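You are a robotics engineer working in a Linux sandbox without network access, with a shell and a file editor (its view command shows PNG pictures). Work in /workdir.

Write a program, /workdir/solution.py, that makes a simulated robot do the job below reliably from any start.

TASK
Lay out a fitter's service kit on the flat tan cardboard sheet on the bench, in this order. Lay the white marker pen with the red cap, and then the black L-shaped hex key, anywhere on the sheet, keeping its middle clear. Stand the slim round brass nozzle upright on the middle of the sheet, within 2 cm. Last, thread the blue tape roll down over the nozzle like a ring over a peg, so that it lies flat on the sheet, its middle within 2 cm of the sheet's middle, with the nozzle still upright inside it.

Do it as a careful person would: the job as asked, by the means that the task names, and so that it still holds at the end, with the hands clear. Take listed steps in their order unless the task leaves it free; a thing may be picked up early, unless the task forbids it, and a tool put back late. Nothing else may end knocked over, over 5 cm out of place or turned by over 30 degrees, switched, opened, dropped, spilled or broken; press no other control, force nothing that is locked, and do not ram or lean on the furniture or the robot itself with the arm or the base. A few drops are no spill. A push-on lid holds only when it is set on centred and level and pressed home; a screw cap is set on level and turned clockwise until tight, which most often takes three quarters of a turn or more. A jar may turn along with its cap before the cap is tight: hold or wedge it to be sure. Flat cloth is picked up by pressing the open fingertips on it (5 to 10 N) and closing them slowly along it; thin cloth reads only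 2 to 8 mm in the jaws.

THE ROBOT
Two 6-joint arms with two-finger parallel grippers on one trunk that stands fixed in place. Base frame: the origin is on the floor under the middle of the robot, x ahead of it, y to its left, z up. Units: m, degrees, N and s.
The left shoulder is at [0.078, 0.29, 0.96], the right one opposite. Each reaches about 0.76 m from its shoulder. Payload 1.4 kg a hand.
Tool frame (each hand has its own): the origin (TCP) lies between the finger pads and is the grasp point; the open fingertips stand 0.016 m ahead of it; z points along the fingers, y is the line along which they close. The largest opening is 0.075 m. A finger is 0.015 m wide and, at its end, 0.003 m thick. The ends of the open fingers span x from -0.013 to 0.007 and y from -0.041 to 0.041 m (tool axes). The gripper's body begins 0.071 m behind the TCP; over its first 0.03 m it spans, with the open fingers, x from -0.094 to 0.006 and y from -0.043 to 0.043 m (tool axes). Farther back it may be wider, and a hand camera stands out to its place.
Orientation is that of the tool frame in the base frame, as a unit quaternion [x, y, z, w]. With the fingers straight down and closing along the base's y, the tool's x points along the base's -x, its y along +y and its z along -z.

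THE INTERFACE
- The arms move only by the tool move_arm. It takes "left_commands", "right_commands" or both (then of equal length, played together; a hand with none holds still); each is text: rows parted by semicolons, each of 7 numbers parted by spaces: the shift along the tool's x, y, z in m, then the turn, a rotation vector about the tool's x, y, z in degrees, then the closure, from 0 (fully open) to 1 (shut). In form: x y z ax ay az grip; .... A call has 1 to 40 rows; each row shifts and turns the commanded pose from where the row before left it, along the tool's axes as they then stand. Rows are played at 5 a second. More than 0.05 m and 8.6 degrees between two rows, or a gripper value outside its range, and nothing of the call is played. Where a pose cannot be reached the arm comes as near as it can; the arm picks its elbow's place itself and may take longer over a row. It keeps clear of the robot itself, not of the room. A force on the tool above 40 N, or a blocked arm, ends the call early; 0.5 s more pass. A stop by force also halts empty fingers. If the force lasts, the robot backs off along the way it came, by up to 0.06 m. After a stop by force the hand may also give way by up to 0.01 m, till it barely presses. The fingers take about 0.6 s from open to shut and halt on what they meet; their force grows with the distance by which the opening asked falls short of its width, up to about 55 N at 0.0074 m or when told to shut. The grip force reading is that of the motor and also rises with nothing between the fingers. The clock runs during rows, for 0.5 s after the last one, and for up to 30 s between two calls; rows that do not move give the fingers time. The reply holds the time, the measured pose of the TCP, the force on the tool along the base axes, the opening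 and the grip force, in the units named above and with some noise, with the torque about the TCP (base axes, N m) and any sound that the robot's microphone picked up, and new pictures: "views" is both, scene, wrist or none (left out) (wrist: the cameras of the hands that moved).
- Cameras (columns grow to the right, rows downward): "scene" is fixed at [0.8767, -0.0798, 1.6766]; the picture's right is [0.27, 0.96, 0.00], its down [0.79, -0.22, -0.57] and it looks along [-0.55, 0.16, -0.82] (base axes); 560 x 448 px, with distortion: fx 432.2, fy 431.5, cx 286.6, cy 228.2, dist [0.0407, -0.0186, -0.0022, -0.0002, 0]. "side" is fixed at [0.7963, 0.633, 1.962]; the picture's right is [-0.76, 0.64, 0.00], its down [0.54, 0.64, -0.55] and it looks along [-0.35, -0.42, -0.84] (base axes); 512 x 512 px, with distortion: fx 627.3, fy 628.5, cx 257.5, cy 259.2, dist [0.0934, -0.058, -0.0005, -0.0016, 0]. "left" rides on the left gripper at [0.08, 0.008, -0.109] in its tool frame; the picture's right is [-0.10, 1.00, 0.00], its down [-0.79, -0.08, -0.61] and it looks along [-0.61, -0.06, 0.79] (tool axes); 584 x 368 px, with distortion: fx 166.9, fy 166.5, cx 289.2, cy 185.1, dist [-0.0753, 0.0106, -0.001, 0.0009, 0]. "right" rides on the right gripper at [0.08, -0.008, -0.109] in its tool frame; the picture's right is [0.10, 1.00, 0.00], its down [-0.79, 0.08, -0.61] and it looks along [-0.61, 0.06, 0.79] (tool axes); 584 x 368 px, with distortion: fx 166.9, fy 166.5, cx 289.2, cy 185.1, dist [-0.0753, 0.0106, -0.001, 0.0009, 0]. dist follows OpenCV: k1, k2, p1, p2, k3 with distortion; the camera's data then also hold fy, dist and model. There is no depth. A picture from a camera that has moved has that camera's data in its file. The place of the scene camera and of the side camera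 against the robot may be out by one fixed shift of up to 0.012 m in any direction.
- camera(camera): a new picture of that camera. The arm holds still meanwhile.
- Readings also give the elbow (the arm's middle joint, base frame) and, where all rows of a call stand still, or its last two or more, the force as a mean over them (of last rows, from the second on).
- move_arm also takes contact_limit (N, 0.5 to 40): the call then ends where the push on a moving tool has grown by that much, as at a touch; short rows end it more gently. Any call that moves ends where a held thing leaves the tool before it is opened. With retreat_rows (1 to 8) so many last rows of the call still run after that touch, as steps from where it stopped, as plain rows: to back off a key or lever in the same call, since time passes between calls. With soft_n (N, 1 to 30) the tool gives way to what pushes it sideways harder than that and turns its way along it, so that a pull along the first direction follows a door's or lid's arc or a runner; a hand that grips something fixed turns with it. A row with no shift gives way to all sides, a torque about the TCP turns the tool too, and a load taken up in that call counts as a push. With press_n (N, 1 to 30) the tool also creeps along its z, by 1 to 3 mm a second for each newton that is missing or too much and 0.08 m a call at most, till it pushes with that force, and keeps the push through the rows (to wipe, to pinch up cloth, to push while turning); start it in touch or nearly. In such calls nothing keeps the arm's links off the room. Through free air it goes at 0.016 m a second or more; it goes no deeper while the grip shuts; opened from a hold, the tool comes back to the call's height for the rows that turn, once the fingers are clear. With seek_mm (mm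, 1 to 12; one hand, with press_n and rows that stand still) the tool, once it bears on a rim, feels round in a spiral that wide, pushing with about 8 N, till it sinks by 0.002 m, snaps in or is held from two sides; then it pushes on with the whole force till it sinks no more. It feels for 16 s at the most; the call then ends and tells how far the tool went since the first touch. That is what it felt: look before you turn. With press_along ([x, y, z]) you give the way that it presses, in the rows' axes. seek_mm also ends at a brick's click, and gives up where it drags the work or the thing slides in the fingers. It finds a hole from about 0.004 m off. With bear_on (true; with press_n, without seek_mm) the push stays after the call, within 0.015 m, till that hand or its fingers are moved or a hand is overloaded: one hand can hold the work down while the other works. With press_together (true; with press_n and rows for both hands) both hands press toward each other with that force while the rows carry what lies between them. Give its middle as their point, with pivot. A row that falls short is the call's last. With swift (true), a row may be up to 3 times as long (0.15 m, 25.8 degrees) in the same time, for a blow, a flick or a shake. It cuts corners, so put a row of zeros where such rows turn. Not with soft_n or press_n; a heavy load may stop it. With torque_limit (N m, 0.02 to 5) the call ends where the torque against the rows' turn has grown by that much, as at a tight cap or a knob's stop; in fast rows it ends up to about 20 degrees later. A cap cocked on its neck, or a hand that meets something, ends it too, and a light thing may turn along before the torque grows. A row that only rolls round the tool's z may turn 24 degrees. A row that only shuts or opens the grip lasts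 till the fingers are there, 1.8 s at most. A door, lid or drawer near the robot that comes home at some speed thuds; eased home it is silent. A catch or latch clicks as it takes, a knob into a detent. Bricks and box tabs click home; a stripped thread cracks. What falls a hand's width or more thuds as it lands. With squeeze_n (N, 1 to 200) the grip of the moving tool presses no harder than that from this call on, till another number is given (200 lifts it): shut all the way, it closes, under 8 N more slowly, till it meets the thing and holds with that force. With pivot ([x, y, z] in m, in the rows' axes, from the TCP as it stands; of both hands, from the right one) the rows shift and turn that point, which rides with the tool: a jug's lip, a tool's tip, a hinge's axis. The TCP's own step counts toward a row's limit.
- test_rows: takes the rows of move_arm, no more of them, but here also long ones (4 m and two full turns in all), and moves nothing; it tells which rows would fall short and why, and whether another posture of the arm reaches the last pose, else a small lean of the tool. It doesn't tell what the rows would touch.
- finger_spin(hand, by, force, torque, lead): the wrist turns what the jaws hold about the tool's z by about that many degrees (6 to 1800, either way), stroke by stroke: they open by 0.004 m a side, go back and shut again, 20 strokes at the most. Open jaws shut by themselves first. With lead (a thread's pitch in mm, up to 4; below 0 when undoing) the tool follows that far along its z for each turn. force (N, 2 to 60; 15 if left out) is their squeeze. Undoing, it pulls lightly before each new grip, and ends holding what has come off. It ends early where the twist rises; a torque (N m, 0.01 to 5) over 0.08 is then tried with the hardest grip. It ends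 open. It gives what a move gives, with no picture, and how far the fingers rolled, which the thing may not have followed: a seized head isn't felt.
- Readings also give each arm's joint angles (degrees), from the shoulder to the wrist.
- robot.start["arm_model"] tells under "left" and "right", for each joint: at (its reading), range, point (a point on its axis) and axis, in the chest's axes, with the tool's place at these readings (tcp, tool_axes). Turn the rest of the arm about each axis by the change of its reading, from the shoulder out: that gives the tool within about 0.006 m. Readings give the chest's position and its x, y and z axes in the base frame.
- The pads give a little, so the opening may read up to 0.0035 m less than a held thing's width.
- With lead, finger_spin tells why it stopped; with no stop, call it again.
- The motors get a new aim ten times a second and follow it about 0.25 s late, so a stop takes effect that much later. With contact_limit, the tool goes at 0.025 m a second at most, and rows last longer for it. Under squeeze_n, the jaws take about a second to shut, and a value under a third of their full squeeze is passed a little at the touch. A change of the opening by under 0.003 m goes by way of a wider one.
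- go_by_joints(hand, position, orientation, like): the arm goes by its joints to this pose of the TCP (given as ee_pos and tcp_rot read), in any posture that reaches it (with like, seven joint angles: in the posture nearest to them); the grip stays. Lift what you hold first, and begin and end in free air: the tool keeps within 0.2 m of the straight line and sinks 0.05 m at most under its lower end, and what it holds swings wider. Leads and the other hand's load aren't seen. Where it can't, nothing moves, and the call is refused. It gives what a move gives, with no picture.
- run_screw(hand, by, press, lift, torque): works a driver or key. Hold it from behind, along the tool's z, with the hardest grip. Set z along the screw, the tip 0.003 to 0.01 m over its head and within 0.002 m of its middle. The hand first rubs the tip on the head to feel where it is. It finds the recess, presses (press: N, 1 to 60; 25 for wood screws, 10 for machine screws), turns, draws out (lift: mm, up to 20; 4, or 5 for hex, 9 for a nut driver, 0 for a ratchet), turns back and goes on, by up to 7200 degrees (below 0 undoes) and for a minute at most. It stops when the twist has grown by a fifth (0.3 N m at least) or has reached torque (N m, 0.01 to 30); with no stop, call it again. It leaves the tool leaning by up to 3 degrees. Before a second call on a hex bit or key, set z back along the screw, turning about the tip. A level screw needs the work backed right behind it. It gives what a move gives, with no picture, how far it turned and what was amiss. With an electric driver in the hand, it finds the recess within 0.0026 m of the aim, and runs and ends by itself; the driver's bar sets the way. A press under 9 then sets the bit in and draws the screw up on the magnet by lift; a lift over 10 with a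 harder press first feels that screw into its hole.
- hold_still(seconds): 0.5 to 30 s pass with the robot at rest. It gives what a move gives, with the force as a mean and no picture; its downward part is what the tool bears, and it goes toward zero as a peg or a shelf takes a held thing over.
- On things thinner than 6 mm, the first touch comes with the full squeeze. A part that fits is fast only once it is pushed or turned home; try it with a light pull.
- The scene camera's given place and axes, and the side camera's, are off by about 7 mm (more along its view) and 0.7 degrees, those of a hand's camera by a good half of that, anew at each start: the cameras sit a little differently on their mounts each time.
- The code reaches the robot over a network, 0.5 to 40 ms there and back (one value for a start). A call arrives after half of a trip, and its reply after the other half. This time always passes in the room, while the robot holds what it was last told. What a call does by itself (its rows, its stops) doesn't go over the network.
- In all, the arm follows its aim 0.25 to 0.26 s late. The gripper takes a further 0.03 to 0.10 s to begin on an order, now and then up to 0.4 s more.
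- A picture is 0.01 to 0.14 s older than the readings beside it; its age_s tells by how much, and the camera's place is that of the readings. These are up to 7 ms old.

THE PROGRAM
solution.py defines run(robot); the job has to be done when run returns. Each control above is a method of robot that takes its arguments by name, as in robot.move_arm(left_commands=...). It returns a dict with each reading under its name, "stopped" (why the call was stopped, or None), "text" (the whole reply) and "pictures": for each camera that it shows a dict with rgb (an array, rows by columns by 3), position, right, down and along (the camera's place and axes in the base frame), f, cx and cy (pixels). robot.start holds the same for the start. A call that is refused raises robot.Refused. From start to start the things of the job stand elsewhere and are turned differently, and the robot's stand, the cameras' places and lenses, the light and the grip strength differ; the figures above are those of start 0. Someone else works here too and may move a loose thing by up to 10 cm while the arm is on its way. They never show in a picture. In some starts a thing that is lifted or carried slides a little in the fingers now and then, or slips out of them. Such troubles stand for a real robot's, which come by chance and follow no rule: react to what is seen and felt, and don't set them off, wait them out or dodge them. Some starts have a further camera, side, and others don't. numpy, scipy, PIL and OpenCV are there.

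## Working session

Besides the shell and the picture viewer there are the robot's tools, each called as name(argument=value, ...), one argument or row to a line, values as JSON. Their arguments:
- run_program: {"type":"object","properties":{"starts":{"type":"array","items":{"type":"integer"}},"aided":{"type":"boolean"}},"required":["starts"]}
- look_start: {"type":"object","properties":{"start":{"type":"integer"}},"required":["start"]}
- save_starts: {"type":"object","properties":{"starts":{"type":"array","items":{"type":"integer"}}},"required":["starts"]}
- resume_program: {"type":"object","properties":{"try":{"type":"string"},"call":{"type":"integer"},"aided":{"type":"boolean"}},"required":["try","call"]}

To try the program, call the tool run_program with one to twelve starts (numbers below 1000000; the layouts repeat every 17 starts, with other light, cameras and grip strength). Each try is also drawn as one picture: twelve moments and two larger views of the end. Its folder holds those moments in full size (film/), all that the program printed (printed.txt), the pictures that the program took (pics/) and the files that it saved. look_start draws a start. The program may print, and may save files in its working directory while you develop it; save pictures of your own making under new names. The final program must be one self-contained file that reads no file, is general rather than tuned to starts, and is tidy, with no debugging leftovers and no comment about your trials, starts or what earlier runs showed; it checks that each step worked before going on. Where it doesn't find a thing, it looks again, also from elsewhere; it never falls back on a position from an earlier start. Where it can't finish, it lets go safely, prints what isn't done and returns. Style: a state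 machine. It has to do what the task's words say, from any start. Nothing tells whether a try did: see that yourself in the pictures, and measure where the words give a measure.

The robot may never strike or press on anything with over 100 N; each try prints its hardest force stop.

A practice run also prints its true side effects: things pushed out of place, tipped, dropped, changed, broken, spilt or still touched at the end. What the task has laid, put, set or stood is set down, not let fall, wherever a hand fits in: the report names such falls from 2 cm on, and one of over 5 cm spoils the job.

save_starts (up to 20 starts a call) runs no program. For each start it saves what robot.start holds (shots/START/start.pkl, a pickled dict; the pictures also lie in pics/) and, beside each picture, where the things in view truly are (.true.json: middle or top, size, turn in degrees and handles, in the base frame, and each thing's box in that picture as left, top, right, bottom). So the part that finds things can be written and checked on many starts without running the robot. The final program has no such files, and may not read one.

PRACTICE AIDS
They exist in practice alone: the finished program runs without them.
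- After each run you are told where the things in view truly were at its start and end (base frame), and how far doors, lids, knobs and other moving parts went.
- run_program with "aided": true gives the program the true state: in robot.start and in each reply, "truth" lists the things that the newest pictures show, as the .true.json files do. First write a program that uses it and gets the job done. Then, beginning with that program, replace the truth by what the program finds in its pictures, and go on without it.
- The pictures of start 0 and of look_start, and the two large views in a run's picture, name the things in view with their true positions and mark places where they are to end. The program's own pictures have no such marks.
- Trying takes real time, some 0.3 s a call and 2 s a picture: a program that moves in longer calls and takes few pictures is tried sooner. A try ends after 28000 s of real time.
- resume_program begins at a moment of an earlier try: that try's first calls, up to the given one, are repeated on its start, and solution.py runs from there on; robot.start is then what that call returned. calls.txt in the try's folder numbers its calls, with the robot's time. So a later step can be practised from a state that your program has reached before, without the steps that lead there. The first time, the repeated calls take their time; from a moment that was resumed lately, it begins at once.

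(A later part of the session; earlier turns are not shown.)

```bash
                       product((0, -0.025, 0.025), (0.11, 0.12), (1, -1), range(0, 360, 15))])
    room = room_on_sheet(thing, frames, sheet)
    frames, room = frames[room > 0.009], room[room > 0.009]
    return frames, 1.5 * ramp(room, 0.022, 0.005) ** 2 + Planner(world, None, thing).crowding(frames, thing.balls)


def goals_aside(world, thing, rest):
    """Poses on free ground near the thing, away from the sheet's middle, and what each costs."""
    here = world.places[thing]
    spots = np.array([(here[0, 3] + x, here[1, 3] + y, 0) for x, y in
                      product(np.arange(-3, 4) * 0.04, np.arange(-6, 7) * 0.06)])
    reach = norm(thing.balls[:, :3], axis=1).max() + 0.015
    free = world.clutter.bare_round(spots) > reach
    free &= (abs(apply(inv(world.sheet), spots)[:, :2]) > SHEET_HALF + reach).any(1)
    if not free.any():
        raise Trouble(f"there is no free place for the {thing.name}")
    spots = sorted(spots[free], key=lambda spot: norm(spot - here[:3, 3]))[:16]
    frames = np.array([level(*spot, radians(yaw)) @ rest for spot in spots for yaw in range(0, 360, 20)])
    cramped = ramp(world.clutter.bare_round(frames[:, :3, 3]), reach + 0.05, reach)
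    return frames, 3 * distance(frames, here) + cramped + Planner(world, None, thing).crowding(frames, thing.balls)
E
cat > src/g_arm.py <<'E'


# ------------------------------------------------------------------ motion

class Arm:
    """Moves one soft arm along true tool poses, allowing for the friction in its joints."""

    FRICTION = radians([0.2, 0.7, 0.45, 0.27, 0.34, 0.28])  # how far each joint trails its command
    ROWS_PER_CALL = 40

    def __init__(self, robot, world, side):
        self.robot, self.world, self.side = robot, world, side
        self.chain = world.chains[side]
        self.opening = FULL_OPENING
        self.bias = np.zeros(6)
        self.start_afresh()

    @property
    def tool(self):
        return self.world.tool(self.side)

    @property
    def gap(self):
        return self.world.gap(self.side)

    def start_afresh(self):
        """Take the arm's present posture for the commanded one, as it is at first and after a stop."""
        self.aim = self.world.angles(self.side)
        self.lead = np.zeros(6)
        self.commanded = self.chain.forward(self.aim)[0]

    def rows_to(self, posture, opening):
        self.lead = np.clip(self.lead + (posture - self.aim) / radians(0.12), -1, 1)
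        self.aim, self.opening = posture, opening
        target = self.chain.forward(posture + self.bias + self.FRICTION * self.lead)[0]
        step = inv(self.commanded) @ target
        count = 1 + int(max(norm(step[:3, 3]) / 0.048, norm(turn_of(step)) / radians(8.3)))
        turn, shift = turn_of(step) / count, step[:3, 3] / count
        self.commanded = target
        return [(*(shift @ pose(turn=turn * done)[:3, :3]), *np.degrees(turn), 1 - opening / FULL_OPENING)
                for done in range(count)]

    def play(self, postures, openings):
        rows = [row for posture, opening in zip(postures, openings) for row in self.rows_to(posture, opening)]
        for first in range(0, len(rows), self.ROWS_PER_CALL):
            text = "; ".join(" ".join(f"{value:.6f}" for value in row) for row in rows[first:first + self.ROWS_PER_CALL])
            try:
                reply = self.robot.move_arm(**{f"{self.side}_commands": text})
            except self.robot.Refused as refusal:
                self.start_afresh()
                raise Trouble(f"a move was refused: {refusal}") from refusal
            self.world.readings.update(reply)
            if reply["stopped"] or "out of reach" in reply["text"]:
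                self.start_afresh()
                raise Trouble(reply["stopped"] or "a pose was out of reach")

    def follow(self, path, speed=0.16, opening=None):
        """Go through the tool poses, easing in and out."""
        path = np.array([self.tool, *path])
        postures, room = self.world.calibration.angles(self.side, path)
        postures[0] = self.aim = self.world.angles(self.side)
        if room[1:].min() < -radians(10):
            raise Trouble("a pose is out of reach")
        turns = norm(turn_of(inv(path[:-1]) @ path[1:]), axis=1)
        times = np.r_[0, np.cumsum(np.maximum(distance(path[:-1], path[1:]) / speed, turns / radians(26)) + 1e-6)]
        phase = np.linspace(0, 1, 3 + int(5 * times[-1]))[1:]
        eased = (phase - 0.6 * np.sin(2 * np.pi * phase) / (2 * np.pi)) * times[-1]
        postures = np.transpose([np.interp(eased, times, joint) for joint in postures.T])
        self.play(postures, [self.opening if opening is None else opening] * len(postures))

    def straight(self, goal, speed=0.06, opening=None):
        start = self.tool
        twist = np.r_[goal[:3, 3] - start[:3, 3], turn_of(goal @ inv(start))]
        self.follow([nudged(start, twist * part, start[:3, 3]) for part in np.linspace(0.2, 1, 5)], speed, opening)

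    def settle(self, goal, within=0.0015):
        """Work off what the tool is short of the goal, in free air."""
        posture = self.world.calibration.angles(self.side, [goal])[0][0]
        for _ in range(4):
            if distance(self.tool, goal) < within and norm(turn_of(inv(goal) @ self.tool)) < radians(1):
                return
            self.aim = self.world.angles(self.side)
            self.bias = np.clip(self.bias + 0.6 * (posture - self.aim), -radians(2.5), radians(2.5))
            self.play([posture] * 2, [self.opening] * 2)
        if distance(self.tool, goal) > 0.012:
            self.bias[:] = 0
            raise Trouble("the hand is held up")

    def touch_down(self, goal):
        """Sink in small steps from just above the goal till the hand is borne, then take the push off."""
        height = self.tool[2, 3] - goal[2, 3]
        while True:
            height -= 0.0025
            posture = self.world.calibration.angles(self.side, [raised(goal, height)])[0][0]
            self.play([posture] * 2, [self.opening] * 2)
            lag = self.tool[2, 3] - goal[2, 3] - height
            if lag > (0.0045 if height < -0.002 else 0.012):
                break
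            if height < -0.025:
                raise Trouble("the hand meets no ground")
        posture = self.world.calibration.angles(self.side, [raised(goal, height + lag - 0.002)])[0][0]
        self.aim = posture
        self.play([posture] * 2, [self.opening] * 2)

    def set_opening(self, opening, speed=0.03):
        count = 1 + int(5 * abs(opening - self.gap) / speed)
        self.play([self.aim] * (count + 2), [*np.linspace(min(self.gap, FULL_OPENING), opening, count + 1)[1:], opening, opening])
E
cat > src/h_job.py <<'E'


# ------------------------------------------------------- the state machine

class State(Enum):
    SURVEY = auto()
    CHOOSE = auto()
    SEARCH = auto()
    PLAN = auto()
    APPROACH = auto()
    GRASP = auto()
    LIFT = auto()
    CARRY = auto()
    SET_DOWN = auto()
    RELEASE = auto()
    RECOVER = auto()
    INSPECT = auto()
    GIVE_UP = auto()
    DONE = auto()


class Job:
    """Each state is a method that does its step, checks it and returns the next state."""

    MOST_PLANS = 12     # for one thing
    MOST_TROUBLES = 25
    CARRY_HEIGHT = 0.018

    def __init__(self, robot):
        self.robot = robot
        self.world = World(robot.start)
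        self.arms = {side: Arm(robot, self.world, side) for side in SIDES}
        self.laid = set()
        self.plans = dict.fromkeys(KIT, 0)
        self.troubles = 0
        self.surveyed = False
        self.holding = False
        self.arm = self.arms["left"]
        self.thing = self.grip = self.goals = self.target = self.destination = None

    def run(self):
        state = State.SURVEY
        while state is not State.DONE:
            try:
                state = getattr(self, state.name.lower())()
            except Trouble as trouble:
                print(f"{state.name}: {trouble}")
                self.troubles += 1
                state = State.RECOVER if self.troubles <= self.MOST_TROUBLES else State.GIVE_UP

    # ---- helpers

    def look(self, *cameras):
        pictures = {}
        for camera in cameras:
            reply = self.robot.camera(camera=camera)
            self.world.readings.update(reply)
            pictures.update(reply["pictures"])
        return self.world.see(pictures)

    def travel(self, arm, goal):
        """Bring an empty, open hand to the goal, above the things on the bench."""
        near = norm(arm.tool[:2, 3] - goal[:2, 3]) < 0.03
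        path = Planner(self.world, arm.side).route(arm.tool, goal, FULL_OPENING, least_height=0 if near else 0.1)
        arm.follow(path, opening=FULL_OPENING)

    def park(self, arm):
        sign = SIDES[arm.side]
        goal = tool_pose((0.27, sign * 0.43, 0.2), 0, radians(5))
        if distance(arm.tool, goal) > 0.04:
            self.travel(arm, goal)

    def use(self, side):
        """Take this arm for the work, with the other one out of its way."""
        for arm in self.arms.values():
            if arm.side != side:
                self.park(arm)
        self.arm = self.arms[side]

    def look_at(self, side, spot, height, heading):
        """The hand camera's view of a spot, if the arm can get it."""
        goal = Planner(self.world, side).viewpoint(spot, height, radians(heading))
        if goal is None:
            return []
        self.use(side)
        self.travel(self.arm, goal)
        return self.look(side)

    def in_place(self, thing):
        frame, sheet = self.world.places.get(thing), self.world.sheet
        if thing not in self.laid or frame is None:
            return False
        if thing in (MARKER, KEY):
            return room_on_sheet(thing, frame, sheet) > -0.004
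        return thing.is_round(thing.rest_of(frame)) and norm(frame[:2, 3] - sheet[:2, 3]) < 0.016

    def check_hold(self):
        if self.arm.gap < max(0.0008, 0.3 * self.grip.width - 0.001):
            raise Trouble(f"the {self.thing.name} is not in the hand")

    def best_transfer(self, goals):
        """The cheaper arm's way to bring the thing to one of the goals: cost, grip, tool pose and side."""
        frame = self.world.places[self.thing]
        frames, costs = goals()
        return min(((*Planner(self.world, side, self.thing).transfer(self.thing, frame, frames, costs), side)
                    for side in SIDES), key=lambda option: option[0])

    def aim_at_goal(self):
        """Choose where the held thing is to rest, and return the tool's pose above there."""
        frames, costs = self.goals()
        if self.thing is TAPE and self.in_place(NOZZLE):
            # The ring goes a little toward the hand, which leaves the inner finger more room.
            to_hand = unit((frames @ inv(self.grip.in_hand) - frames)[:, :2, 3])
            frames[:, :2, 3] += 0.7 * (self.world.places[NOZZLE] - frames)[:, :2, 3] + 0.005 * to_hand
        tools = frames @ inv(self.grip.in_hand)
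        costs = costs + Planner(self.world, self.arm.side, self.thing).access(self.thing, frames, [self.grip])[0]
        costs += 0.5 * abs(heading_of(tools) - heading_of(self.arm.tool))
        if costs.min() >= IMPOSSIBLE:
            raise Trouble(f"the place for the {self.thing.name} is out of reach")
        self.destination, self.target = frames[costs.argmin()], tools[costs.argmin()]
        over_nozzle = self.thing is TAPE and self.in_place(NOZZLE)
        return raised(self.target, 0.062 if over_nozzle else self.CARRY_HEIGHT)

    # ---- states

    def survey(self):
        """Find the sheet, calibrate both arms on it, and find the kit and the clutter."""
        world = self.world
        world.see(self.robot.start["pictures"])
        views = []
        for side in ("right", "left"):
            sign = SIDES[side]
            middle = world.sheet[:2, 3] if world.calibration.sheet_found else WORK_AREA.mean(0)
            for out, height, heading in ((0.05, 0.13, 15), (0.16, 0.14, -65), (0.32, 0.15, -5)):
                views += self.look_at(side, middle + (0, sign * out), height, sign * heading)
        self.park(self.arm)
        views += self.look(*world.fixed_cameras)
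        if not world.calibration.sheet_found:
            raise Trouble("the sheet is not to be seen")
        world.locate(views, KIT)
        world.clutter.carve(views, world.sheet, world.places)
        self.surveyed = True
        return State.CHOOSE

    def choose(self):
        """Take the first thing of the kit that is not in its place."""
        self.thing = next((thing for thing in KIT if not self.in_place(thing)), None)
        return State.INSPECT if self.thing is None else State.PLAN

    def search(self):
        """Look for a lost thing: with the fixed cameras, then with the hands all along the bench."""
        world = self.world
        for arm in self.arms.values():
            self.park(arm)
        if self.thing in world.locate(self.look(*world.fixed_cameras, *SIDES), KIT):
            return State.CHOOSE
        for heading, out, side in product((-10, 40, -60), (0.1, 0.3, 0.5), SIDES):
            spot = world.sheet[:2, 3] + (0, SIDES[side] * out)
            if world.locate(self.look_at(side, spot, 0.15, SIDES[side] * heading), [self.thing]):
                return State.CHOOSE
        print(f"The {self.thing.name} is nowhere to be seen.")
        return State.GIVE_UP

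    def plan(self):
        """Choose the arm and the grip."""
        world, thing = self.world, self.thing
        self.plans[thing] += 1
        if self.plans[thing] > self.MOST_PLANS:
            return State.GIVE_UP
        if thing not in world.places:
            return State.SEARCH
        rest = thing.rest_of(world.places[thing])
        self.goals = lambda: goals_on_sheet(world, thing, rest)
        cost, self.grip, self.target, side = self.best_transfer(self.goals)
        if cost >= IMPOSSIBLE:
            del world.places[thing]
            raise Trouble(f"no arm can move the {thing.name}")
        self.use(side)
        return State.APPROACH

    def approach(self):
        """Hover over the thing and see from close by where it is now."""
        world, thing, arm = self.world, self.thing, self.arm
        planned = self.target @ self.grip.in_hand
        self.travel(arm, raised(self.target, HOVER[thing]))
        if thing not in world.locate(self.look(arm.side, *world.fixed_cameras), KIT):
            del world.places[thing]
            return State.SEARCH
        found = world.places[thing]
        if thing.apart(found, planned) > 0.012:
            return State.CHOOSE
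        if thing.is_round(thing.rest_of(found)):
            found = pose(found[:3, 3] - planned[:3, 3]) @ planned
        self.target = found @ inv(self.grip.in_hand)
        return State.GRASP

    def grasp(self):
        """Go down round the thing and shut the fingers on it."""
        thing, arm, grip = self.thing, self.arm, self.grip
        above = raised(self.target, HOVER[thing] - 0.012)
        arm.straight(above, opening=grip.opening)
        arm.settle(above, 0.0025)
        low = raised(self.target, 0.008 if grip.on_ground else 0)
        arm.straight(low, speed=0.04)
        arm.settle(low, 0.002)
        if grip.on_ground:
            arm.touch_down(self.target)
        self.look(arm.side)
        self.laid.discard(thing)
        arm.set_opening(0)
        self.check_hold()
        if arm.gap > grip.width + 0.007:
            raise Trouble(f"the {thing.name} sits askew in the fingers")
        grip.in_hand = inv(arm.tool) @ self.target @ grip.in_hand
        self.holding = True
        return State.LIFT

    def lift(self):
        self.look(self.arm.side)
        self.arm.straight(raised(self.arm.tool, self.CARRY_HEIGHT + SHEET_TOP), speed=0.04)
        self.check_hold()
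        return State.CARRY

    def carry(self):
        """Bring the thing over its place, low above the bench; again if the place has moved meanwhile."""
        world, thing, arm = self.world, self.thing, self.arm
        for _ in range(4):
            above = self.aim_at_goal()
            load = thing.balls_at(self.grip.in_hand)
            arm.follow(Planner(world, arm.side, thing).route(arm.tool, above, self.grip.width, load), speed=0.12)
            world.locate(self.look(arm.side, *world.fixed_cameras), [other for other in KIT if other is not thing])
            self.check_hold()
            if distance(self.aim_at_goal(), above) < 0.012:
                return State.SET_DOWN
        raise Trouble(f"the place for the {thing.name} does not hold still")

    def set_down(self):
        arm = self.arm
        above = self.aim_at_goal()
        arm.straight(above)
        arm.settle(above, 0.003)
        arm.straight(raised(self.target, 0.007), speed=0.04)
        arm.touch_down(self.target)
        self.check_hold()
        return State.RELEASE

    def release(self):
        """Let go, rise clear and see how the thing lies."""
        world, thing, arm = self.world, self.thing, self.arm
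        self.holding = False
        world.places[thing] = self.destination
        self.laid.add(thing)
        arm.set_opening(arm.gap + (0.013 if thing is TAPE else 0.022), speed=0.015)
        arm.straight(raised(arm.tool, HOVER[thing]), speed=0.04)
        arm.set_opening(FULL_OPENING, speed=0.1)
        if thing not in world.locate(self.look(arm.side, *world.fixed_cameras), KIT):
            del world.places[thing]
        return State.CHOOSE

    def recover(self):
        """After any trouble: go on with what is still held, or else free the hand and look afresh."""
        arm = self.arm
        if not self.surveyed:
            return State.SURVEY
        if self.holding and arm.gap > 0.3 * self.grip.width:
            return State.CARRY
        self.holding = False
        arm.set_opening(min(FULL_OPENING, arm.gap + 0.013))
        arm.straight(raised(arm.tool, max(0, 0.08 - arm.tool[2, 3])))
        self.world.places.pop(self.thing, None)
        return State.CHOOSE

    def inspect(self):
        """With both hands clear, look over the whole kit once more."""
        for arm in self.arms.values():
            self.park(arm)
        self.world.locate(self.look(*self.world.fixed_cameras, *SIDES), KIT)
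        if not all(map(self.in_place, KIT)):
            return State.CHOOSE
        print("The kit is laid out.")
        return State.DONE

    def give_up(self):
        print("Not done:", ", ".join(thing.name for thing in KIT if not self.in_place(thing)))
        return State.DONE


def run(robot):
    Job(robot).run()
E
cat > src/z_dev.py <<'E'


# ===== development harness (not part of the final program) =====
import pickle as _pickle, time as _time, traceback as _tb
class _Rec:
    def __init__(s, robot):
        s.r = robot; s.start = robot.start; s.Refused = robot.Refused; s.calls = []; s.state = ''; s.lines = []; s.truth = {}; s.t = 0
    def log(s, *a):
        s.lines.append(' '.join(str(x) for x in a))
    def __getattr__(s, name):
        def f(**kw):
            o = getattr(s.r, name)(**kw)
            k = dict(o)
            if k.get('pictures'):
                k['pictures'] = {n: {**p, 'rgb': cv2.imencode('.png', p['rgb'])[1]} for n, p in o['pictures'].items()}
                for t in o.get('truth', []) or []:
                    if 'size' in t and t['name'] != 'brass fitting': s.truth[t['name'].split()[-1]] = (t['centre'], t['yaw'], t['tilt'], o.get('time_s'))
            s.t = o.get('time_s', s.t)
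            s.calls.append((name, kw, k, s.state)); return o
        return f
def _fr(F):
    return '(%s y%.0f t%.0f)' % (' '.join('%.1f' % v for v in F[:3, 3] * 1000), np.degrees(np.arctan2(F[1, 0], F[0, 0])), np.degrees(np.arccos(np.clip(F[2, 2], -1, 1))))
def _tl(T):
    return '(%s h%.0f t%.0f r%.0f)' % (' '.join('%.1f' % v for v in T[:3, 3] * 1000), np.degrees(heading_of(T)), np.degrees(np.arctan2(-T[2, 0], -T[2, 2])), np.degrees(np.arcsin(T[2, 1])))
_HOOK = None
def run(robot, save=True):
    rec = _Rec(robot); job = Job(rec); rec.job = job
    def wrap(name):
        f = getattr(job, name)
        def g():
            rec.state = name + ':' + (job.thing.name if job.thing else ''); t0 = _time.process_time(); r = None
            try:
                r = f()
                if _HOOK: r = _HOOK(job, name, r) or r
                return r
            except Trouble as e:
                r = 'TROUBLE ' + str(e); raise
            finally:
                w = job.world; th = job.thing; x = ''
                if name in ('survey', 'inspect', 'search'):
                    x = 'sheet' + _fr(w.sheet) + ' '.join(t.name[:3] + _fr(F) for t, F in w.places.items())
                elif name == 'plan' and job.target is not None: x = 'target' + _tl(job.target) + ' open %.3f' % job.grip.opening
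                elif name in ('approach', 'release') and th in w.places: x = 'at' + _fr(w.places[th]) + ' sheet' + _fr(w.sheet)
                elif name in ('grasp', 'set_down', 'carry', 'lift'):
                    x = 'tool' + _tl(job.arm.tool) + ' off%s gap %.1f' % (((job.arm.tool - job.target)[:3, 3] * 1000).round(1), job.arm.gap * 1000) + ' held' + _fr(job.arm.tool @ job.grip.in_hand)
                if name in ('approach', 'release', 'carry', 'lift') and rec.truth:
                    x += ' TRUE ' + str(rec.truth.get({'marker pen': 'pen', 'hex key': 'key', 'brass nozzle': 'nozzle', 'tape roll': 'tape'}[th.name]))
                if name != 'choose':
                    rec.log('#%d %.0fs cpu%.1f' % (len(rec.calls), rec.t, _time.process_time() - t0), name, th.name[:3] if th else '', job.arm.side[0], x, '->', getattr(r, 'name', r))
        setattr(job, name, g)
    for st in State:
        if st is not State.DONE: wrap(st.name.lower())
    try:
        job.run()
    except Exception:
        rec.log(_tb.format_exc()); print(_tb.format_exc()[-600:])
    finally:
        if save:
            open('log.txt', 'w').write('\n'.join(rec.lines) + '\n')
            _pickle.dump((robot.start, rec.calls), open('log.pkl', 'wb'))
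    return rec if not save else None
E
./build.sh dev; python3 -c "import solution"; df -h /workdir | tail -1
```

```text
/dev/vda        252G  2.1G   80G   3% /
```

run_program(
  starts=[0],
  aided=true,
)

```text
start 0: the program ran to its end; ended at 188 s after 155 calls; force stops 0; side effects: none; picture: runs/005_start0/film.png
truly, at the start (base frame, m): marker pen middle [0.51, 0.437, 0.769], turned 44.0 degrees; corrugated layer pad middle [0.474, -0.006, 0.761], turned -166.0 degrees; hex key middle [0.379, -0.35, 0.762], turned 108.0 degrees; brass nozzle middle [0.391, -0.266, 0.785], turned -83.0 degrees; masking tape middle [0.397, 0.258, 0.772], turned -6.0 degrees; brass fitting middle [0.66, 0.122, 0.807], turned -26.0 degrees; brass fitting middle [0.659, 0.086, 0.807], turned -139.0 degrees; brass fitting middle [0.66, 0.228, 0.807], turned 157.0 degrees; brass fitting middle [0.659, 0.264, 0.807], turned -80.0 degrees; brass fitting middle [0.66, 0.301, 0.807], turned 157.0 degrees; brass fitting middle [0.696, 0.123, 0.807], turned -150.0 degrees
truly, at the end (base frame, m): marker pen middle [0.449, 0.107, 0.772], turned 29.0 degrees; corrugated layer pad middle [0.481, -0.007, 0.761], turned -166.0 degrees; hex key middle [0.518, -0.131, 0.765], turned 180.0 degrees; brass nozzle middle [0.479, -0.011, 0.788], turned -86.0 degrees; masking tape middle [0.477, -0.004, 0.775], turned -4.0 degrees; bench carton front flap middle [0.604, -0.475, 0.84], turned to 258.0 degrees (shut 0.0, open 240.0); brass fitting middle [0.659, 0.411, 0.807], turned 40.0 degrees; brass fitting middle [0.659, 0.448, 0.807], turned 161.0 degrees; brass fitting middle [0.66, 0.485, 0.807], turned 90.0 degrees; brass fitting middle [0.66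, 0.375, 0.807], turned 164.0 degrees; brass fitting middle [0.659, 0.338, 0.807], turned 160.0 degrees; brass fitting middle [0.66, 0.301, 0.807], turned 157.0 degrees; brass fitting middle [0.659, 0.264, 0.807], turned -80.0 degrees; brass fitting middle [0.696, 0.448, 0.807], turned 156.0 degrees; brass fitting middle [0.696, 0.411, 0.807], turned 42.0 degrees
truly, parts that move: bench carton front flap turns from 0 (shut) to 240 (open) degrees: 258 at the start, 258 to 258 on the way, 258 at the end; bench carton left flap turns from 0 (shut) to 240 (open) degrees: 255 at the start, 255 to 255 on the way, 255 at the end; bench carton right flap turns from 0 (shut) to 240 (open) degrees: 255 at the start, 255 to 255 on the way, 255 at the end
The kit is laid out.
```

```bash
cd /workdir; ls; wc -l src/*.py; cat runs/005_start0/log.txt | cut -c1-260; ls runs/005_start0
```

```text
build.sh
cal.py
cal2.py
cal3.py
col.py
core.py
explore_base.py
fing.py
kin.py
lst.py
mont.py
pics
runs
shots
solution.py
src
start0
t_cal.py
t_cal2.py
t_find.py
t_shape.py
v
  131 src/a_geometry.py
  140 src/b_shapes.py
  200 src/c_vision.py
  146 src/d_calib.py
  199 src/e_find.py
  186 src/f_plan.py
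  107 src/g_arm.py
  289 src/h_job.py
   61 src/z_dev.py
 1459 total
#17 29s cpu4.1 survey  l sheet(472.1 -5.2 3.0 y14 t0)mar(507.5 438.8 9.0 y44 t0) hex(384.7 -334.1 2.5 y107 t0) bra(390.0 -266.3 25.0 y3 t0) tap(394.8 257.9 12.5 y-4 t0) -> CHOOSE
#17 29s cpu0.5 plan mar l target(504.0 435.4 16.3 h44 t20 r0) open 0.044 -> APPROACH
#21 34s cpu1.2 approach mar l at(507.3 436.7 9.0 y43 t0) sheet(472.1 -5.2 3.0 y14 t0) TRUE ([0.51, 0.437, 0.769], 44.0, 0, None) -> GRASP
#32 48s cpu0.1 grasp mar l tool(502.1 435.6 16.3 h44 t20 r0) off[-1.6  2.2  0. ] gap 15.4 held(507.3 436.7 9.0 y43 t0) -> LIFT
#34 49s cpu0.0 lift mar l tool(502.1 434.7 34.2 h43 t20 r0) off[-1.7  1.3 18. ] gap 15.4 held(507.2 435.9 26.9 y43 t0) TRUE ([0.509, 0.439, 0.769], 44.0, 1, None) -> CARRY
#38 53s cpu1.2 carry mar l tool(439.9 104.0 35.2 h29 t20 r1) off[-0.6  2.6 16. ] gap 15.4 held(445.2 103.8 27.9 y29 t0) TRUE ([0.448, 0.107, 0.787], 29.0, 0, None) -> SET_DOWN
#46 61s cpu0.1 set_down mar l tool(439.2 102.3 20.2 h29 t20 r1) off[-1.3  0.9  0.9] gap 15.4 held(444.5 102.1 12.9 y29 t0) -> RELEASE
#52 68s cpu1.3 release mar l at(450.1 99.6 12.0 y29 t0) sheet(477.9 -12.6 3.0 y14 t0) TRUE ([0.451, 0.099, 0.772], 29.0, 0, None) -> CHOOSE
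#53 73s cpu0.3 plan hex r target(388.7 -329.4 16.1 h-72 t10 r0) open 0.030 -> APPROACH
#57 77s cpu1.3 approach hex r at(382.5 -335.4 2.5 y108 t0) sheet(477.6 -12.4 3.0 y14 t0) TRUE ([0.379, -0.35, 0.762], 108.0, 0, None) -> GRASP
#67 90s cpu0.1 grasp hex r tool(382.4 -331.8 18.6 h-72 t10 r-1) off[-4.  -0.7  2.5] gap 4.8 held(382.5 -335.4 2.5 y108 t0) -> LIFT
#69 91s cpu0.1 lift hex r tool(384.1 -332.3 39.9 h-72 t10 r-1) off[-2.3 -1.2 23.8] gap 4.8 held(384.2 -335.9 23.7 y108 t0) TRUE ([0.375, -0.351, 0.763], 108.0, 0, None) -> CARRY
#73 95s cpu0.7 carry hex r tool(500.7 -117.7 38.9 h-1 t10 r-0) off[-0.5 -0.6 17.2] gap 4.8 held(504.2 -118.7 22.7 y179 t0) TRUE ([0.517, -0.137, 0.783], 179.0, 1, None) -> SET_DOWN
#80 102s cpu0.1 set_down hex r tool(500.9 -117.7 21.1 h-1 t10 r-1) off[-0.4 -0.6 -0.6] gap 4.8 held(504.3 -118.8 4.9 y179 t0) -> RELEASE
#86 109s cpu1.3 release hex r at(507.2 -117.1 5.5 y180 t0) sheet(479.7 -8.1 3.0 y14 t0) TRUE ([0.518, -0.129, 0.765], 180.0, 0, None) -> CHOOSE
#86 109s cpu0.3 plan bra r target(386.1 -264.4 25.3 h6 t20 r0) open 0.050 -> APPROACH
#90 113s cpu1.5 approach bra r at(391.0 -264.3 25.0 y9 t0) sheet(478.9 -5.7 3.0 y14 t0) TRUE ([0.391, -0.266, 0.785], -83.0, 0, None) -> GRASP
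#95 121s cpu0.1 grasp bra r tool(385.9 -265.1 25.2 h6 t20 r0) off[-0.2 -0.2 -0. ] gap 21.2 held(391.0 -264.3 25.0 y6 t0) -> LIFT
#97 123s cpu0.1 lift bra r tool(386.8 -264.6 46.1 h6 t20 r0) off[ 0.7  0.3 20.9] gap 21.2 held(391.9 -263.9 45.9 y6 t0) TRUE ([0.391, -0.268, 0.786], -83.0, 1, None) -> CARRY
#101 126s cpu0.9 carry bra r tool(472.9 -7.2 45.8 h4 t20 r0) off[-0.9 -2.4 17.6] gap 21.2 held(478.0 -6.6 45.6 y4 t0) TRUE ([0.479, -0.012, 0.807], -86.0, 1, None) -> SET_DOWN
#110 135s cpu0.1 set_down bra r tool(472.5 -5.2 27.0 h4 t20 r0) off[-1.3 -0.4 -1.2] gap 21.2 held(477.6 -4.6 26.7 y4 t0) -> RELEASE
#116 142s cpu1.4 release bra r at(477.9 -6.4 28.0 y13 t0) sheet(479.0 -4.1 3.0 y14 t0) TRUE ([0.479, -0.009, 0.788], -86.0, 0, None) -> CHOOSE
#117 149s cpu1.5 plan tap l target(388.8 305.1 21.3 h2 t20 r0) open 0.034 -> APPROACH
#121 151s cpu1.6 approach tap l at(396.9 257.3 12.5 y-10 t0) sheet(478.8 -4.1 3.0 y14 t0) TRUE ([0.397, 0.258, 0.772], -6.0, 0, None) -> GRASP
#126 159s cpu0.1 grasp tap l tool(388.5 302.9 18.2 h2 t20 r0) off[-1.9 -1.2 -3. ] gap 17.7 held(396.9 257.3 12.5 y2 t0) -> LIFT
#128 160s cpu0.1 lift tap l tool(388.0 301.3 39.2 h2 t20 r0) off[-2.4 -2.8 17.9] gap 17.7 held(396.6 255.8 33.4 y2 t0) TRUE ([0.396, 0.258, 0.773], -7.0, 0, None) -> CARRY
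#136 166s cpu3.0 carry tap l tool(466.6 40.3 37.6 h4 t19 r0) off[-2.4 -0.3 16.4] gap 17.6 held(476.4 -5.0 31.5 y4 t1) TRUE ([0.477, -0.004, 0.793], -5.0, 0, None) -> SET_DOWN
#144 175s cpu0.1 set_down tap l tool(467.3 42.2 20.2 h4 t20 r0) off[-1.6  1.6 -1. ] gap 17.6 held(477.3 -3.0 14.1 y4 t0) -> RELEASE
#150 182s cpu1.7 release tap l at(478.1 -2.8 15.5 y6 t0) sheet(479.3 -5.6 3.0 y14 t0) TRUE ([0.477, -0.004, 0.775], -4.0, 0, None) -> CHOOSE
#155 187s cpu2.0 inspect  l sheet(478.5 -6.3 3.0 y14 t0)mar(443.9 106.5 12.0 y29 t0) hex(504.4 -119.7 5.5 y-179 t0) bra(477.4 -9.3 28.0 y5 t0) tap(474.8 -3.1 15.5 y13 t0) -> DONE
calls.txt
film
film.png
log.pkl
log.txt
pics
printed.txt
solution.py
```

```bash
cd /workdir; cat src/a_geometry.py src/b_shapes.py
```

```text
"""Lay out a fitter's service kit on the cardboard sheet.

A state machine (class Job) moves one thing at a time: marker, hex key, nozzle,
tape roll. Before each step it looks at what is really done, so a thing that
was moved, missed or dropped is simply taken up again.

Poses are 4 x 4 matrices in the bench frame: the base frame, raised so that
z = 0 is the top of the bench. Lengths are in m and angles in radians. The
sheet's edges serve as a calibration target: each picture of them corrects
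what the arms read and where the cameras are thought to be.
"""

from dataclasses import dataclass
from enum import Enum, auto
from functools import cached_property
from itertools import product

import cv2
import numpy as np
from numpy import radians
from numpy.linalg import inv, norm
from scipy import ndimage
from scipy.linalg import block_diag
from scipy.optimize import least_squares
from scipy.spatial import cKDTree
from scipy.spatial.transform import Rotation

SIDES = {"left": 1, "right": -1}
BENCH_HEIGHT, BENCH_HEIGHT_DOUBT = 0.76, 0.02
WORK_AREA = np.array([[0.2, -0.7], [0.8, 0.7]])
SHEET_HALF = np.array([0.085, 0.16])
SHEET_TOP = 0.003
FULL_OPENING = 0.075


# ---------------------------------------------------------------- geometry

def pose(position=(0, 0, 0), turn=(0, 0, 0)):
    """The pose with this position and rotation vector."""
    matrix = np.eye(4)
    matrix[:3, :3] = cv2.Rodrigues(np.array(turn, float))[0]
    matrix[:3, 3] = position
    return matrix


def level(x, y, z=0.0, yaw=0.0):
    return pose((x, y, z), (0, 0, yaw))


def raised(frame, height):
    return level(0, 0, height) @ frame


def nudged(frame, twist, centre):
    """The frame turned about centre by twist[3:], then shifted by twist[:3]."""
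    return pose(centre + twist[:3], twist[3:]) @ pose(-centre) @ frame


def apply(frames, points):
    """Points given in a frame, or in each of a stack of frames, as seen from outside."""
    return np.asarray(points) @ np.swapaxes(frames[..., :3, :3], -1, -2) + frames[..., None, :3, 3]


def turn_of(frames):
    return Rotation.from_matrix(frames[..., :3, :3]).as_rotvec()


def distance(a, b):
    return norm(a[..., :3, 3] - b[..., :3, 3], axis=-1)


def unit(vectors):
    return vectors / (norm(vectors, axis=-1, keepdims=True) + 1e-12)


def ramp(value, low, high):
    return np.clip((value - low) / (high - low), 0, 1)


class Chain:
    """Kinematics of one arm in the base frame, for stacks of postures."""

    def __init__(self, start, side):
        model = start["arm_model"][side]
        chest = pose(start["chest position"], turn_of(np.array(start["chest axes"]).T))
        self.joints = np.flatnonzero(norm(model["axis"], axis=1) > 0.5)
        self.zero = radians(model["at"])[self.joints]
        self.low, self.high = radians(model["range"])[self.joints].T
        self.points = apply(chest, model["point"])[self.joints]
        self.axes = unit(np.array(model["axis"])[self.joints] @ chest[:3, :3].T)
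        self.tool = chest @ pose(model["tcp"], turn_of(np.array(model["tool_axes"]).T))
        self.twists = np.zeros((6, 4, 4))
        for twist, axis, point in zip(self.twists, self.axes, self.points):
            twist[:3, :3] = np.cross(np.eye(3), axis)
            twist[:3, 3] = np.cross(point, axis)
        self.working = radians([0, 50, 70, 45, 90, 0])

    def forward(self, angles):
        """The tool's pose and its Jacobian."""
        turns = np.asarray(angles) - self.zero
        frame, axes, points = np.eye(4), [], []
        for joint, twist in enumerate(self.twists):
            turn = turns[..., joint, None, None]
            frame = frame @ (np.eye(4) + np.sin(turn) * twist + (1 - np.cos(turn)) * (twist @ twist))
            axes.append(frame[..., :3, :3] @ self.axes[joint])
            points.append(frame[..., :3, :3] @ self.points[joint] + frame[..., :3, 3])
        tool, axes, points = frame @ self.tool, np.stack(axes, -2), np.stack(points, -2)
        columns = np.concatenate([np.cross(axes, tool[..., None, :3, 3] - points), axes], -1)
        return tool, np.swapaxes(columns, -1, -2)

    def inverse(self, tools):
        """Joint angles for a stack of tool poses, and the room they leave (below 0: out of reach)."""
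        angles = np.tile(self.working, (len(tools), 1))
        weight = np.array([1, 1, 1, 0.2, 0.2, 0.2])[:, None]
        unsolved = np.arange(len(tools))
        for _ in range(30):
            here, jacobian = self.forward(angles[unsolved])
            goal = tools[unsolved]
            error = np.c_[goal[:, :3, 3] - here[:, :3, 3], turn_of(goal @ inv(here))][..., None] * weight
            far = norm(error, axis=(1, 2)) > 5e-5
            unsolved, error, jacobian = unsolved[far], error[far], jacobian[far] * weight
            if not len(unsolved):
                break
            transposed = np.swapaxes(jacobian, 1, 2)
            step = np.linalg.solve(transposed @ jacobian + 1e-4 * np.eye(6), transposed @ error)[..., 0]
            step /= np.maximum(1, abs(step).max(1, keepdims=True) / 0.4)
            angles[unsolved] = np.clip(angles[unsolved] + step, self.low, self.high)
        stretched = radians([0, 0, 20, 0, 0, 0])
        room = np.minimum(angles - self.low - stretched, self.high - angles).min(1)
        room[unsolved] = -1
        return angles, room


# ------------------------------------------------------------------ shapes

def circle(centre, axis, radius, count=16):
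    across = np.linalg.svd(np.array([axis], float))[2][1:]
    angles = np.linspace(0, 2 * np.pi, count, endpoint=False)
    return np.array(centre) + radius * np.c_[np.cos(angles), np.sin(angles)] @ across


def rod(start, end, radius, end_radius=None, count=16):
    """Corner points of a cylinder or cone."""
    axis = np.subtract(end, start)
    return np.vstack([circle(start, axis, radius, count), circle(end, axis, end_radius or radius, count)])


def beads(start, end, radius, count):
    """A row of balls, as rows of x, y, z and radius."""
    return np.c_[np.linspace(start, end, count), np.full(count, radius)]


FINGER_FRONT = 0.005
FINGER_SECTIONS = np.array([  # z, back edge (x) and thickness, in the tool frame
    [0.0155, -0.005, 0.0015], [-0.002, -0.0165, 0.0055], [-0.0105, -0.0225, 0.008],
    [-0.0325, -0.04, 0.0175], [-0.052, -0.075, 0.025], [-0.064, -0.09, 0.025]])


def finger_parts(gap):
    """Convex pieces of both fingers in the tool frame."""
    return [np.array([(x, sign * (gap / 2 + y), z) for z, back, thickness in FINGER_SECTIONS[i:i + 2]
                      for x in (back, FINGER_FRONT) for y in (0, thickness)])
            for sign in (1, -1) for i in range(len(FINGER_SECTIONS) - 1)]


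HAND_BODY = [np.array(list(product((-0.094, 0.006), (-0.047, 0.047), (-0.064, -0.1)))),
             rod((-0.044, 0, -0.1), (-0.044, 0, -0.26), 0.04, 0.085),
             rod((-0.02, 0, -0.12), (0.11, 0, -0.12), 0.025)]


def hand_balls(gap):
    """Balls on the hand's skin in the tool frame: those of the fingers' ends, and those of the rest."""
    heights = np.array([0.0155, 0.007, -0.002, -0.011, -0.021, -0.032, -0.043, -0.054, -0.064])
    backs, thicknesses = (np.interp(-heights, -FINGER_SECTIONS[:, 0], FINGER_SECTIONS[:, i]) for i in (1, 2))
    balls = [beads((back, sign * (gap / 2 + thickness), z), (FINGER_FRONT, sign * (gap / 2 + thickness), z),
                   0, 2 + int(-back / 0.018))
             for z, back, thickness in zip(heights, backs, thicknesses) for sign in (1, -1)]
    balls += [beads((x, -0.04, -0.08), (x, 0.04, -0.08), 0.01, 4) for x in (-0.086, -0.002)]
    balls += [[(0.083, 0, -0.114, 0.021), (-0.044, 0, -0.13, 0.035), (-0.044, 0, -0.19, 0.06)]]
    balls = np.vstack(balls)
    ends = balls[:, 2] > -0.025
    return balls[ends], balls[~ends]


def tool_pose(position, heading, tilt, roll=0.0):
    """Fingers down, then tilted to point toward the heading, then rolled about the heading."""
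    return level(*position, heading) @ pose(turn=(roll, 0, 0)) @ pose(turn=(0, np.pi - tilt, 0))


def heading_of(tool):
    return np.arctan2(-tool[..., 0, 1], tool[..., 1, 1])


@dataclass(eq=False)
class Thing:
    """A thing of the kit, in its own frame, whose origin is about its centre of mass."""
    name: str
    colour: str         # the map of View in which it shows
    parts: list         # convex pieces of that colour
    holes: list         # convex pieces that hide the colour
    probes: np.ndarray  # points that always show the colour
    anchor: tuple       # the middle of its largest patch of colour
    balls: np.ndarray   # its whole body
    rests: list         # the ways it can lie on a level surface
    likeness: float     # the least likeness of silhouette that counts as a sighting

    def balls_at(self, frame):
        return np.c_[apply(frame, self.balls[:, :3]), self.balls[:, 3]]

    def rest_of(self, frame):
        return max(self.rests, key=lambda rest: rest[2, :3] @ frame[2, :3])

    def is_round(self, rest):
        """Does it look the same at any heading, resting this way?"""
        return self in (NOZZLE, TAPE) and rest is self.rests[0]

    def apart(self, first, second):
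        """How far its body lies from itself in two poses."""
        if self.is_round(self.rest_of(first)) and self.is_round(self.rest_of(second)):
            return distance(first, second)
        return norm(self.balls_at(first) - self.balls_at(second), axis=1).max()


MARKER = Thing(
    "marker pen", "red",
    parts=[rod((0.024, 0, 0), (0.0675, 0, 0), 0.009, 0.008), rod((-0.0675, 0, 0), (-0.058, 0, 0), 0.008)],
    holes=[],
    probes=np.array([(x, 0, 0) for x in (-0.064, -0.061, 0.03, 0.04, 0.05, 0.062)]),
    anchor=(0.045, 0, 0),
    balls=beads((-0.059, 0, 0), (0.059, 0, 0), 0.009, 13),
    rests=[level(0, 0, 0.009)],
    likeness=0.8)

KEY_TIP, KEY_BEND, KEY_TOE = np.array([(-0.059, -0.005, 0), (0.0335, -0.005, 0), (0.0335, 0.0285, 0)])
KEY_BALLS = np.vstack([beads(KEY_TIP, KEY_BEND, 0.0025, 14), beads(KEY_BEND, KEY_TOE, 0.0025, 6)])
KEY = Thing(
    "hex key", "dark",
    parts=[rod(KEY_TIP, KEY_BEND - (0.004, 0, 0), 0.0027), rod(KEY_BEND + (0, 0.004, 0), KEY_TOE, 0.0027),
           rod(KEY_BEND - (0.005, 0, 0), KEY_BEND + (0, 0.005, 0), 0.0027)],
    holes=[],
    probes=KEY_BALLS[:, :3],
    anchor=(0, 0, 0),
    balls=KEY_BALLS,
    rests=[level(0, 0, 0.0025), pose((0, 0, 0.0025), (np.pi, 0, 0))],
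    likeness=0.86)

NOZZLE_PROFILE = [(-0.025, 0.008), (-0.014, 0.008), (-0.011, 0.011), (-0.004, 0.011), (0.0, 0.007),
                  (0.019, 0.0078), (0.025, 0.0068)]
NOZZLE = Thing(
    "brass nozzle", "brass",
    parts=[rod((0, 0, z0), (0, 0, z1), r0, r1) for (z0, r0), (z1, r1) in zip(NOZZLE_PROFILE, NOZZLE_PROFILE[1:])],
    holes=[],
    probes=np.linspace((0, 0, -0.022), (0, 0, 0.022), 7),
    anchor=(0, 0, -0.002),
    balls=np.vstack([beads((0, 0, -0.018), (0, 0, 0.018), 0.007, 6), [(0, 0, -0.007, 0.011)]]),
    rests=[level(0, 0, 0.025), pose((0, 0, 0.0105), (0, np.pi / 2, 0))],
    likeness=0.78)

TAPE_WALL = 0.047
TAPE = Thing(
    "tape roll", "blue",
    parts=[rod((0, 0, -0.0125), (0, 0, 0.0125), 0.056, count=48)],
    holes=[circle((0, 0, 0.0125), (0, 0, 1), 0.041, 48)],
    probes=circle((0, 0, 0.0125), (0, 0, 1), 0.049),
    anchor=(0, 0, 0.005),
    balls=np.vstack([np.c_[circle((0, 0, z), (0, 0, 1), TAPE_WALL, 30), np.full(30, 0.009)]
                     for z in (-0.0035, 0.0035)]),
    rests=[level(0, 0, 0.0125)],
    likeness=0.8)

KIT = (MARKER, KEY, NOZZLE, TAPE)
```

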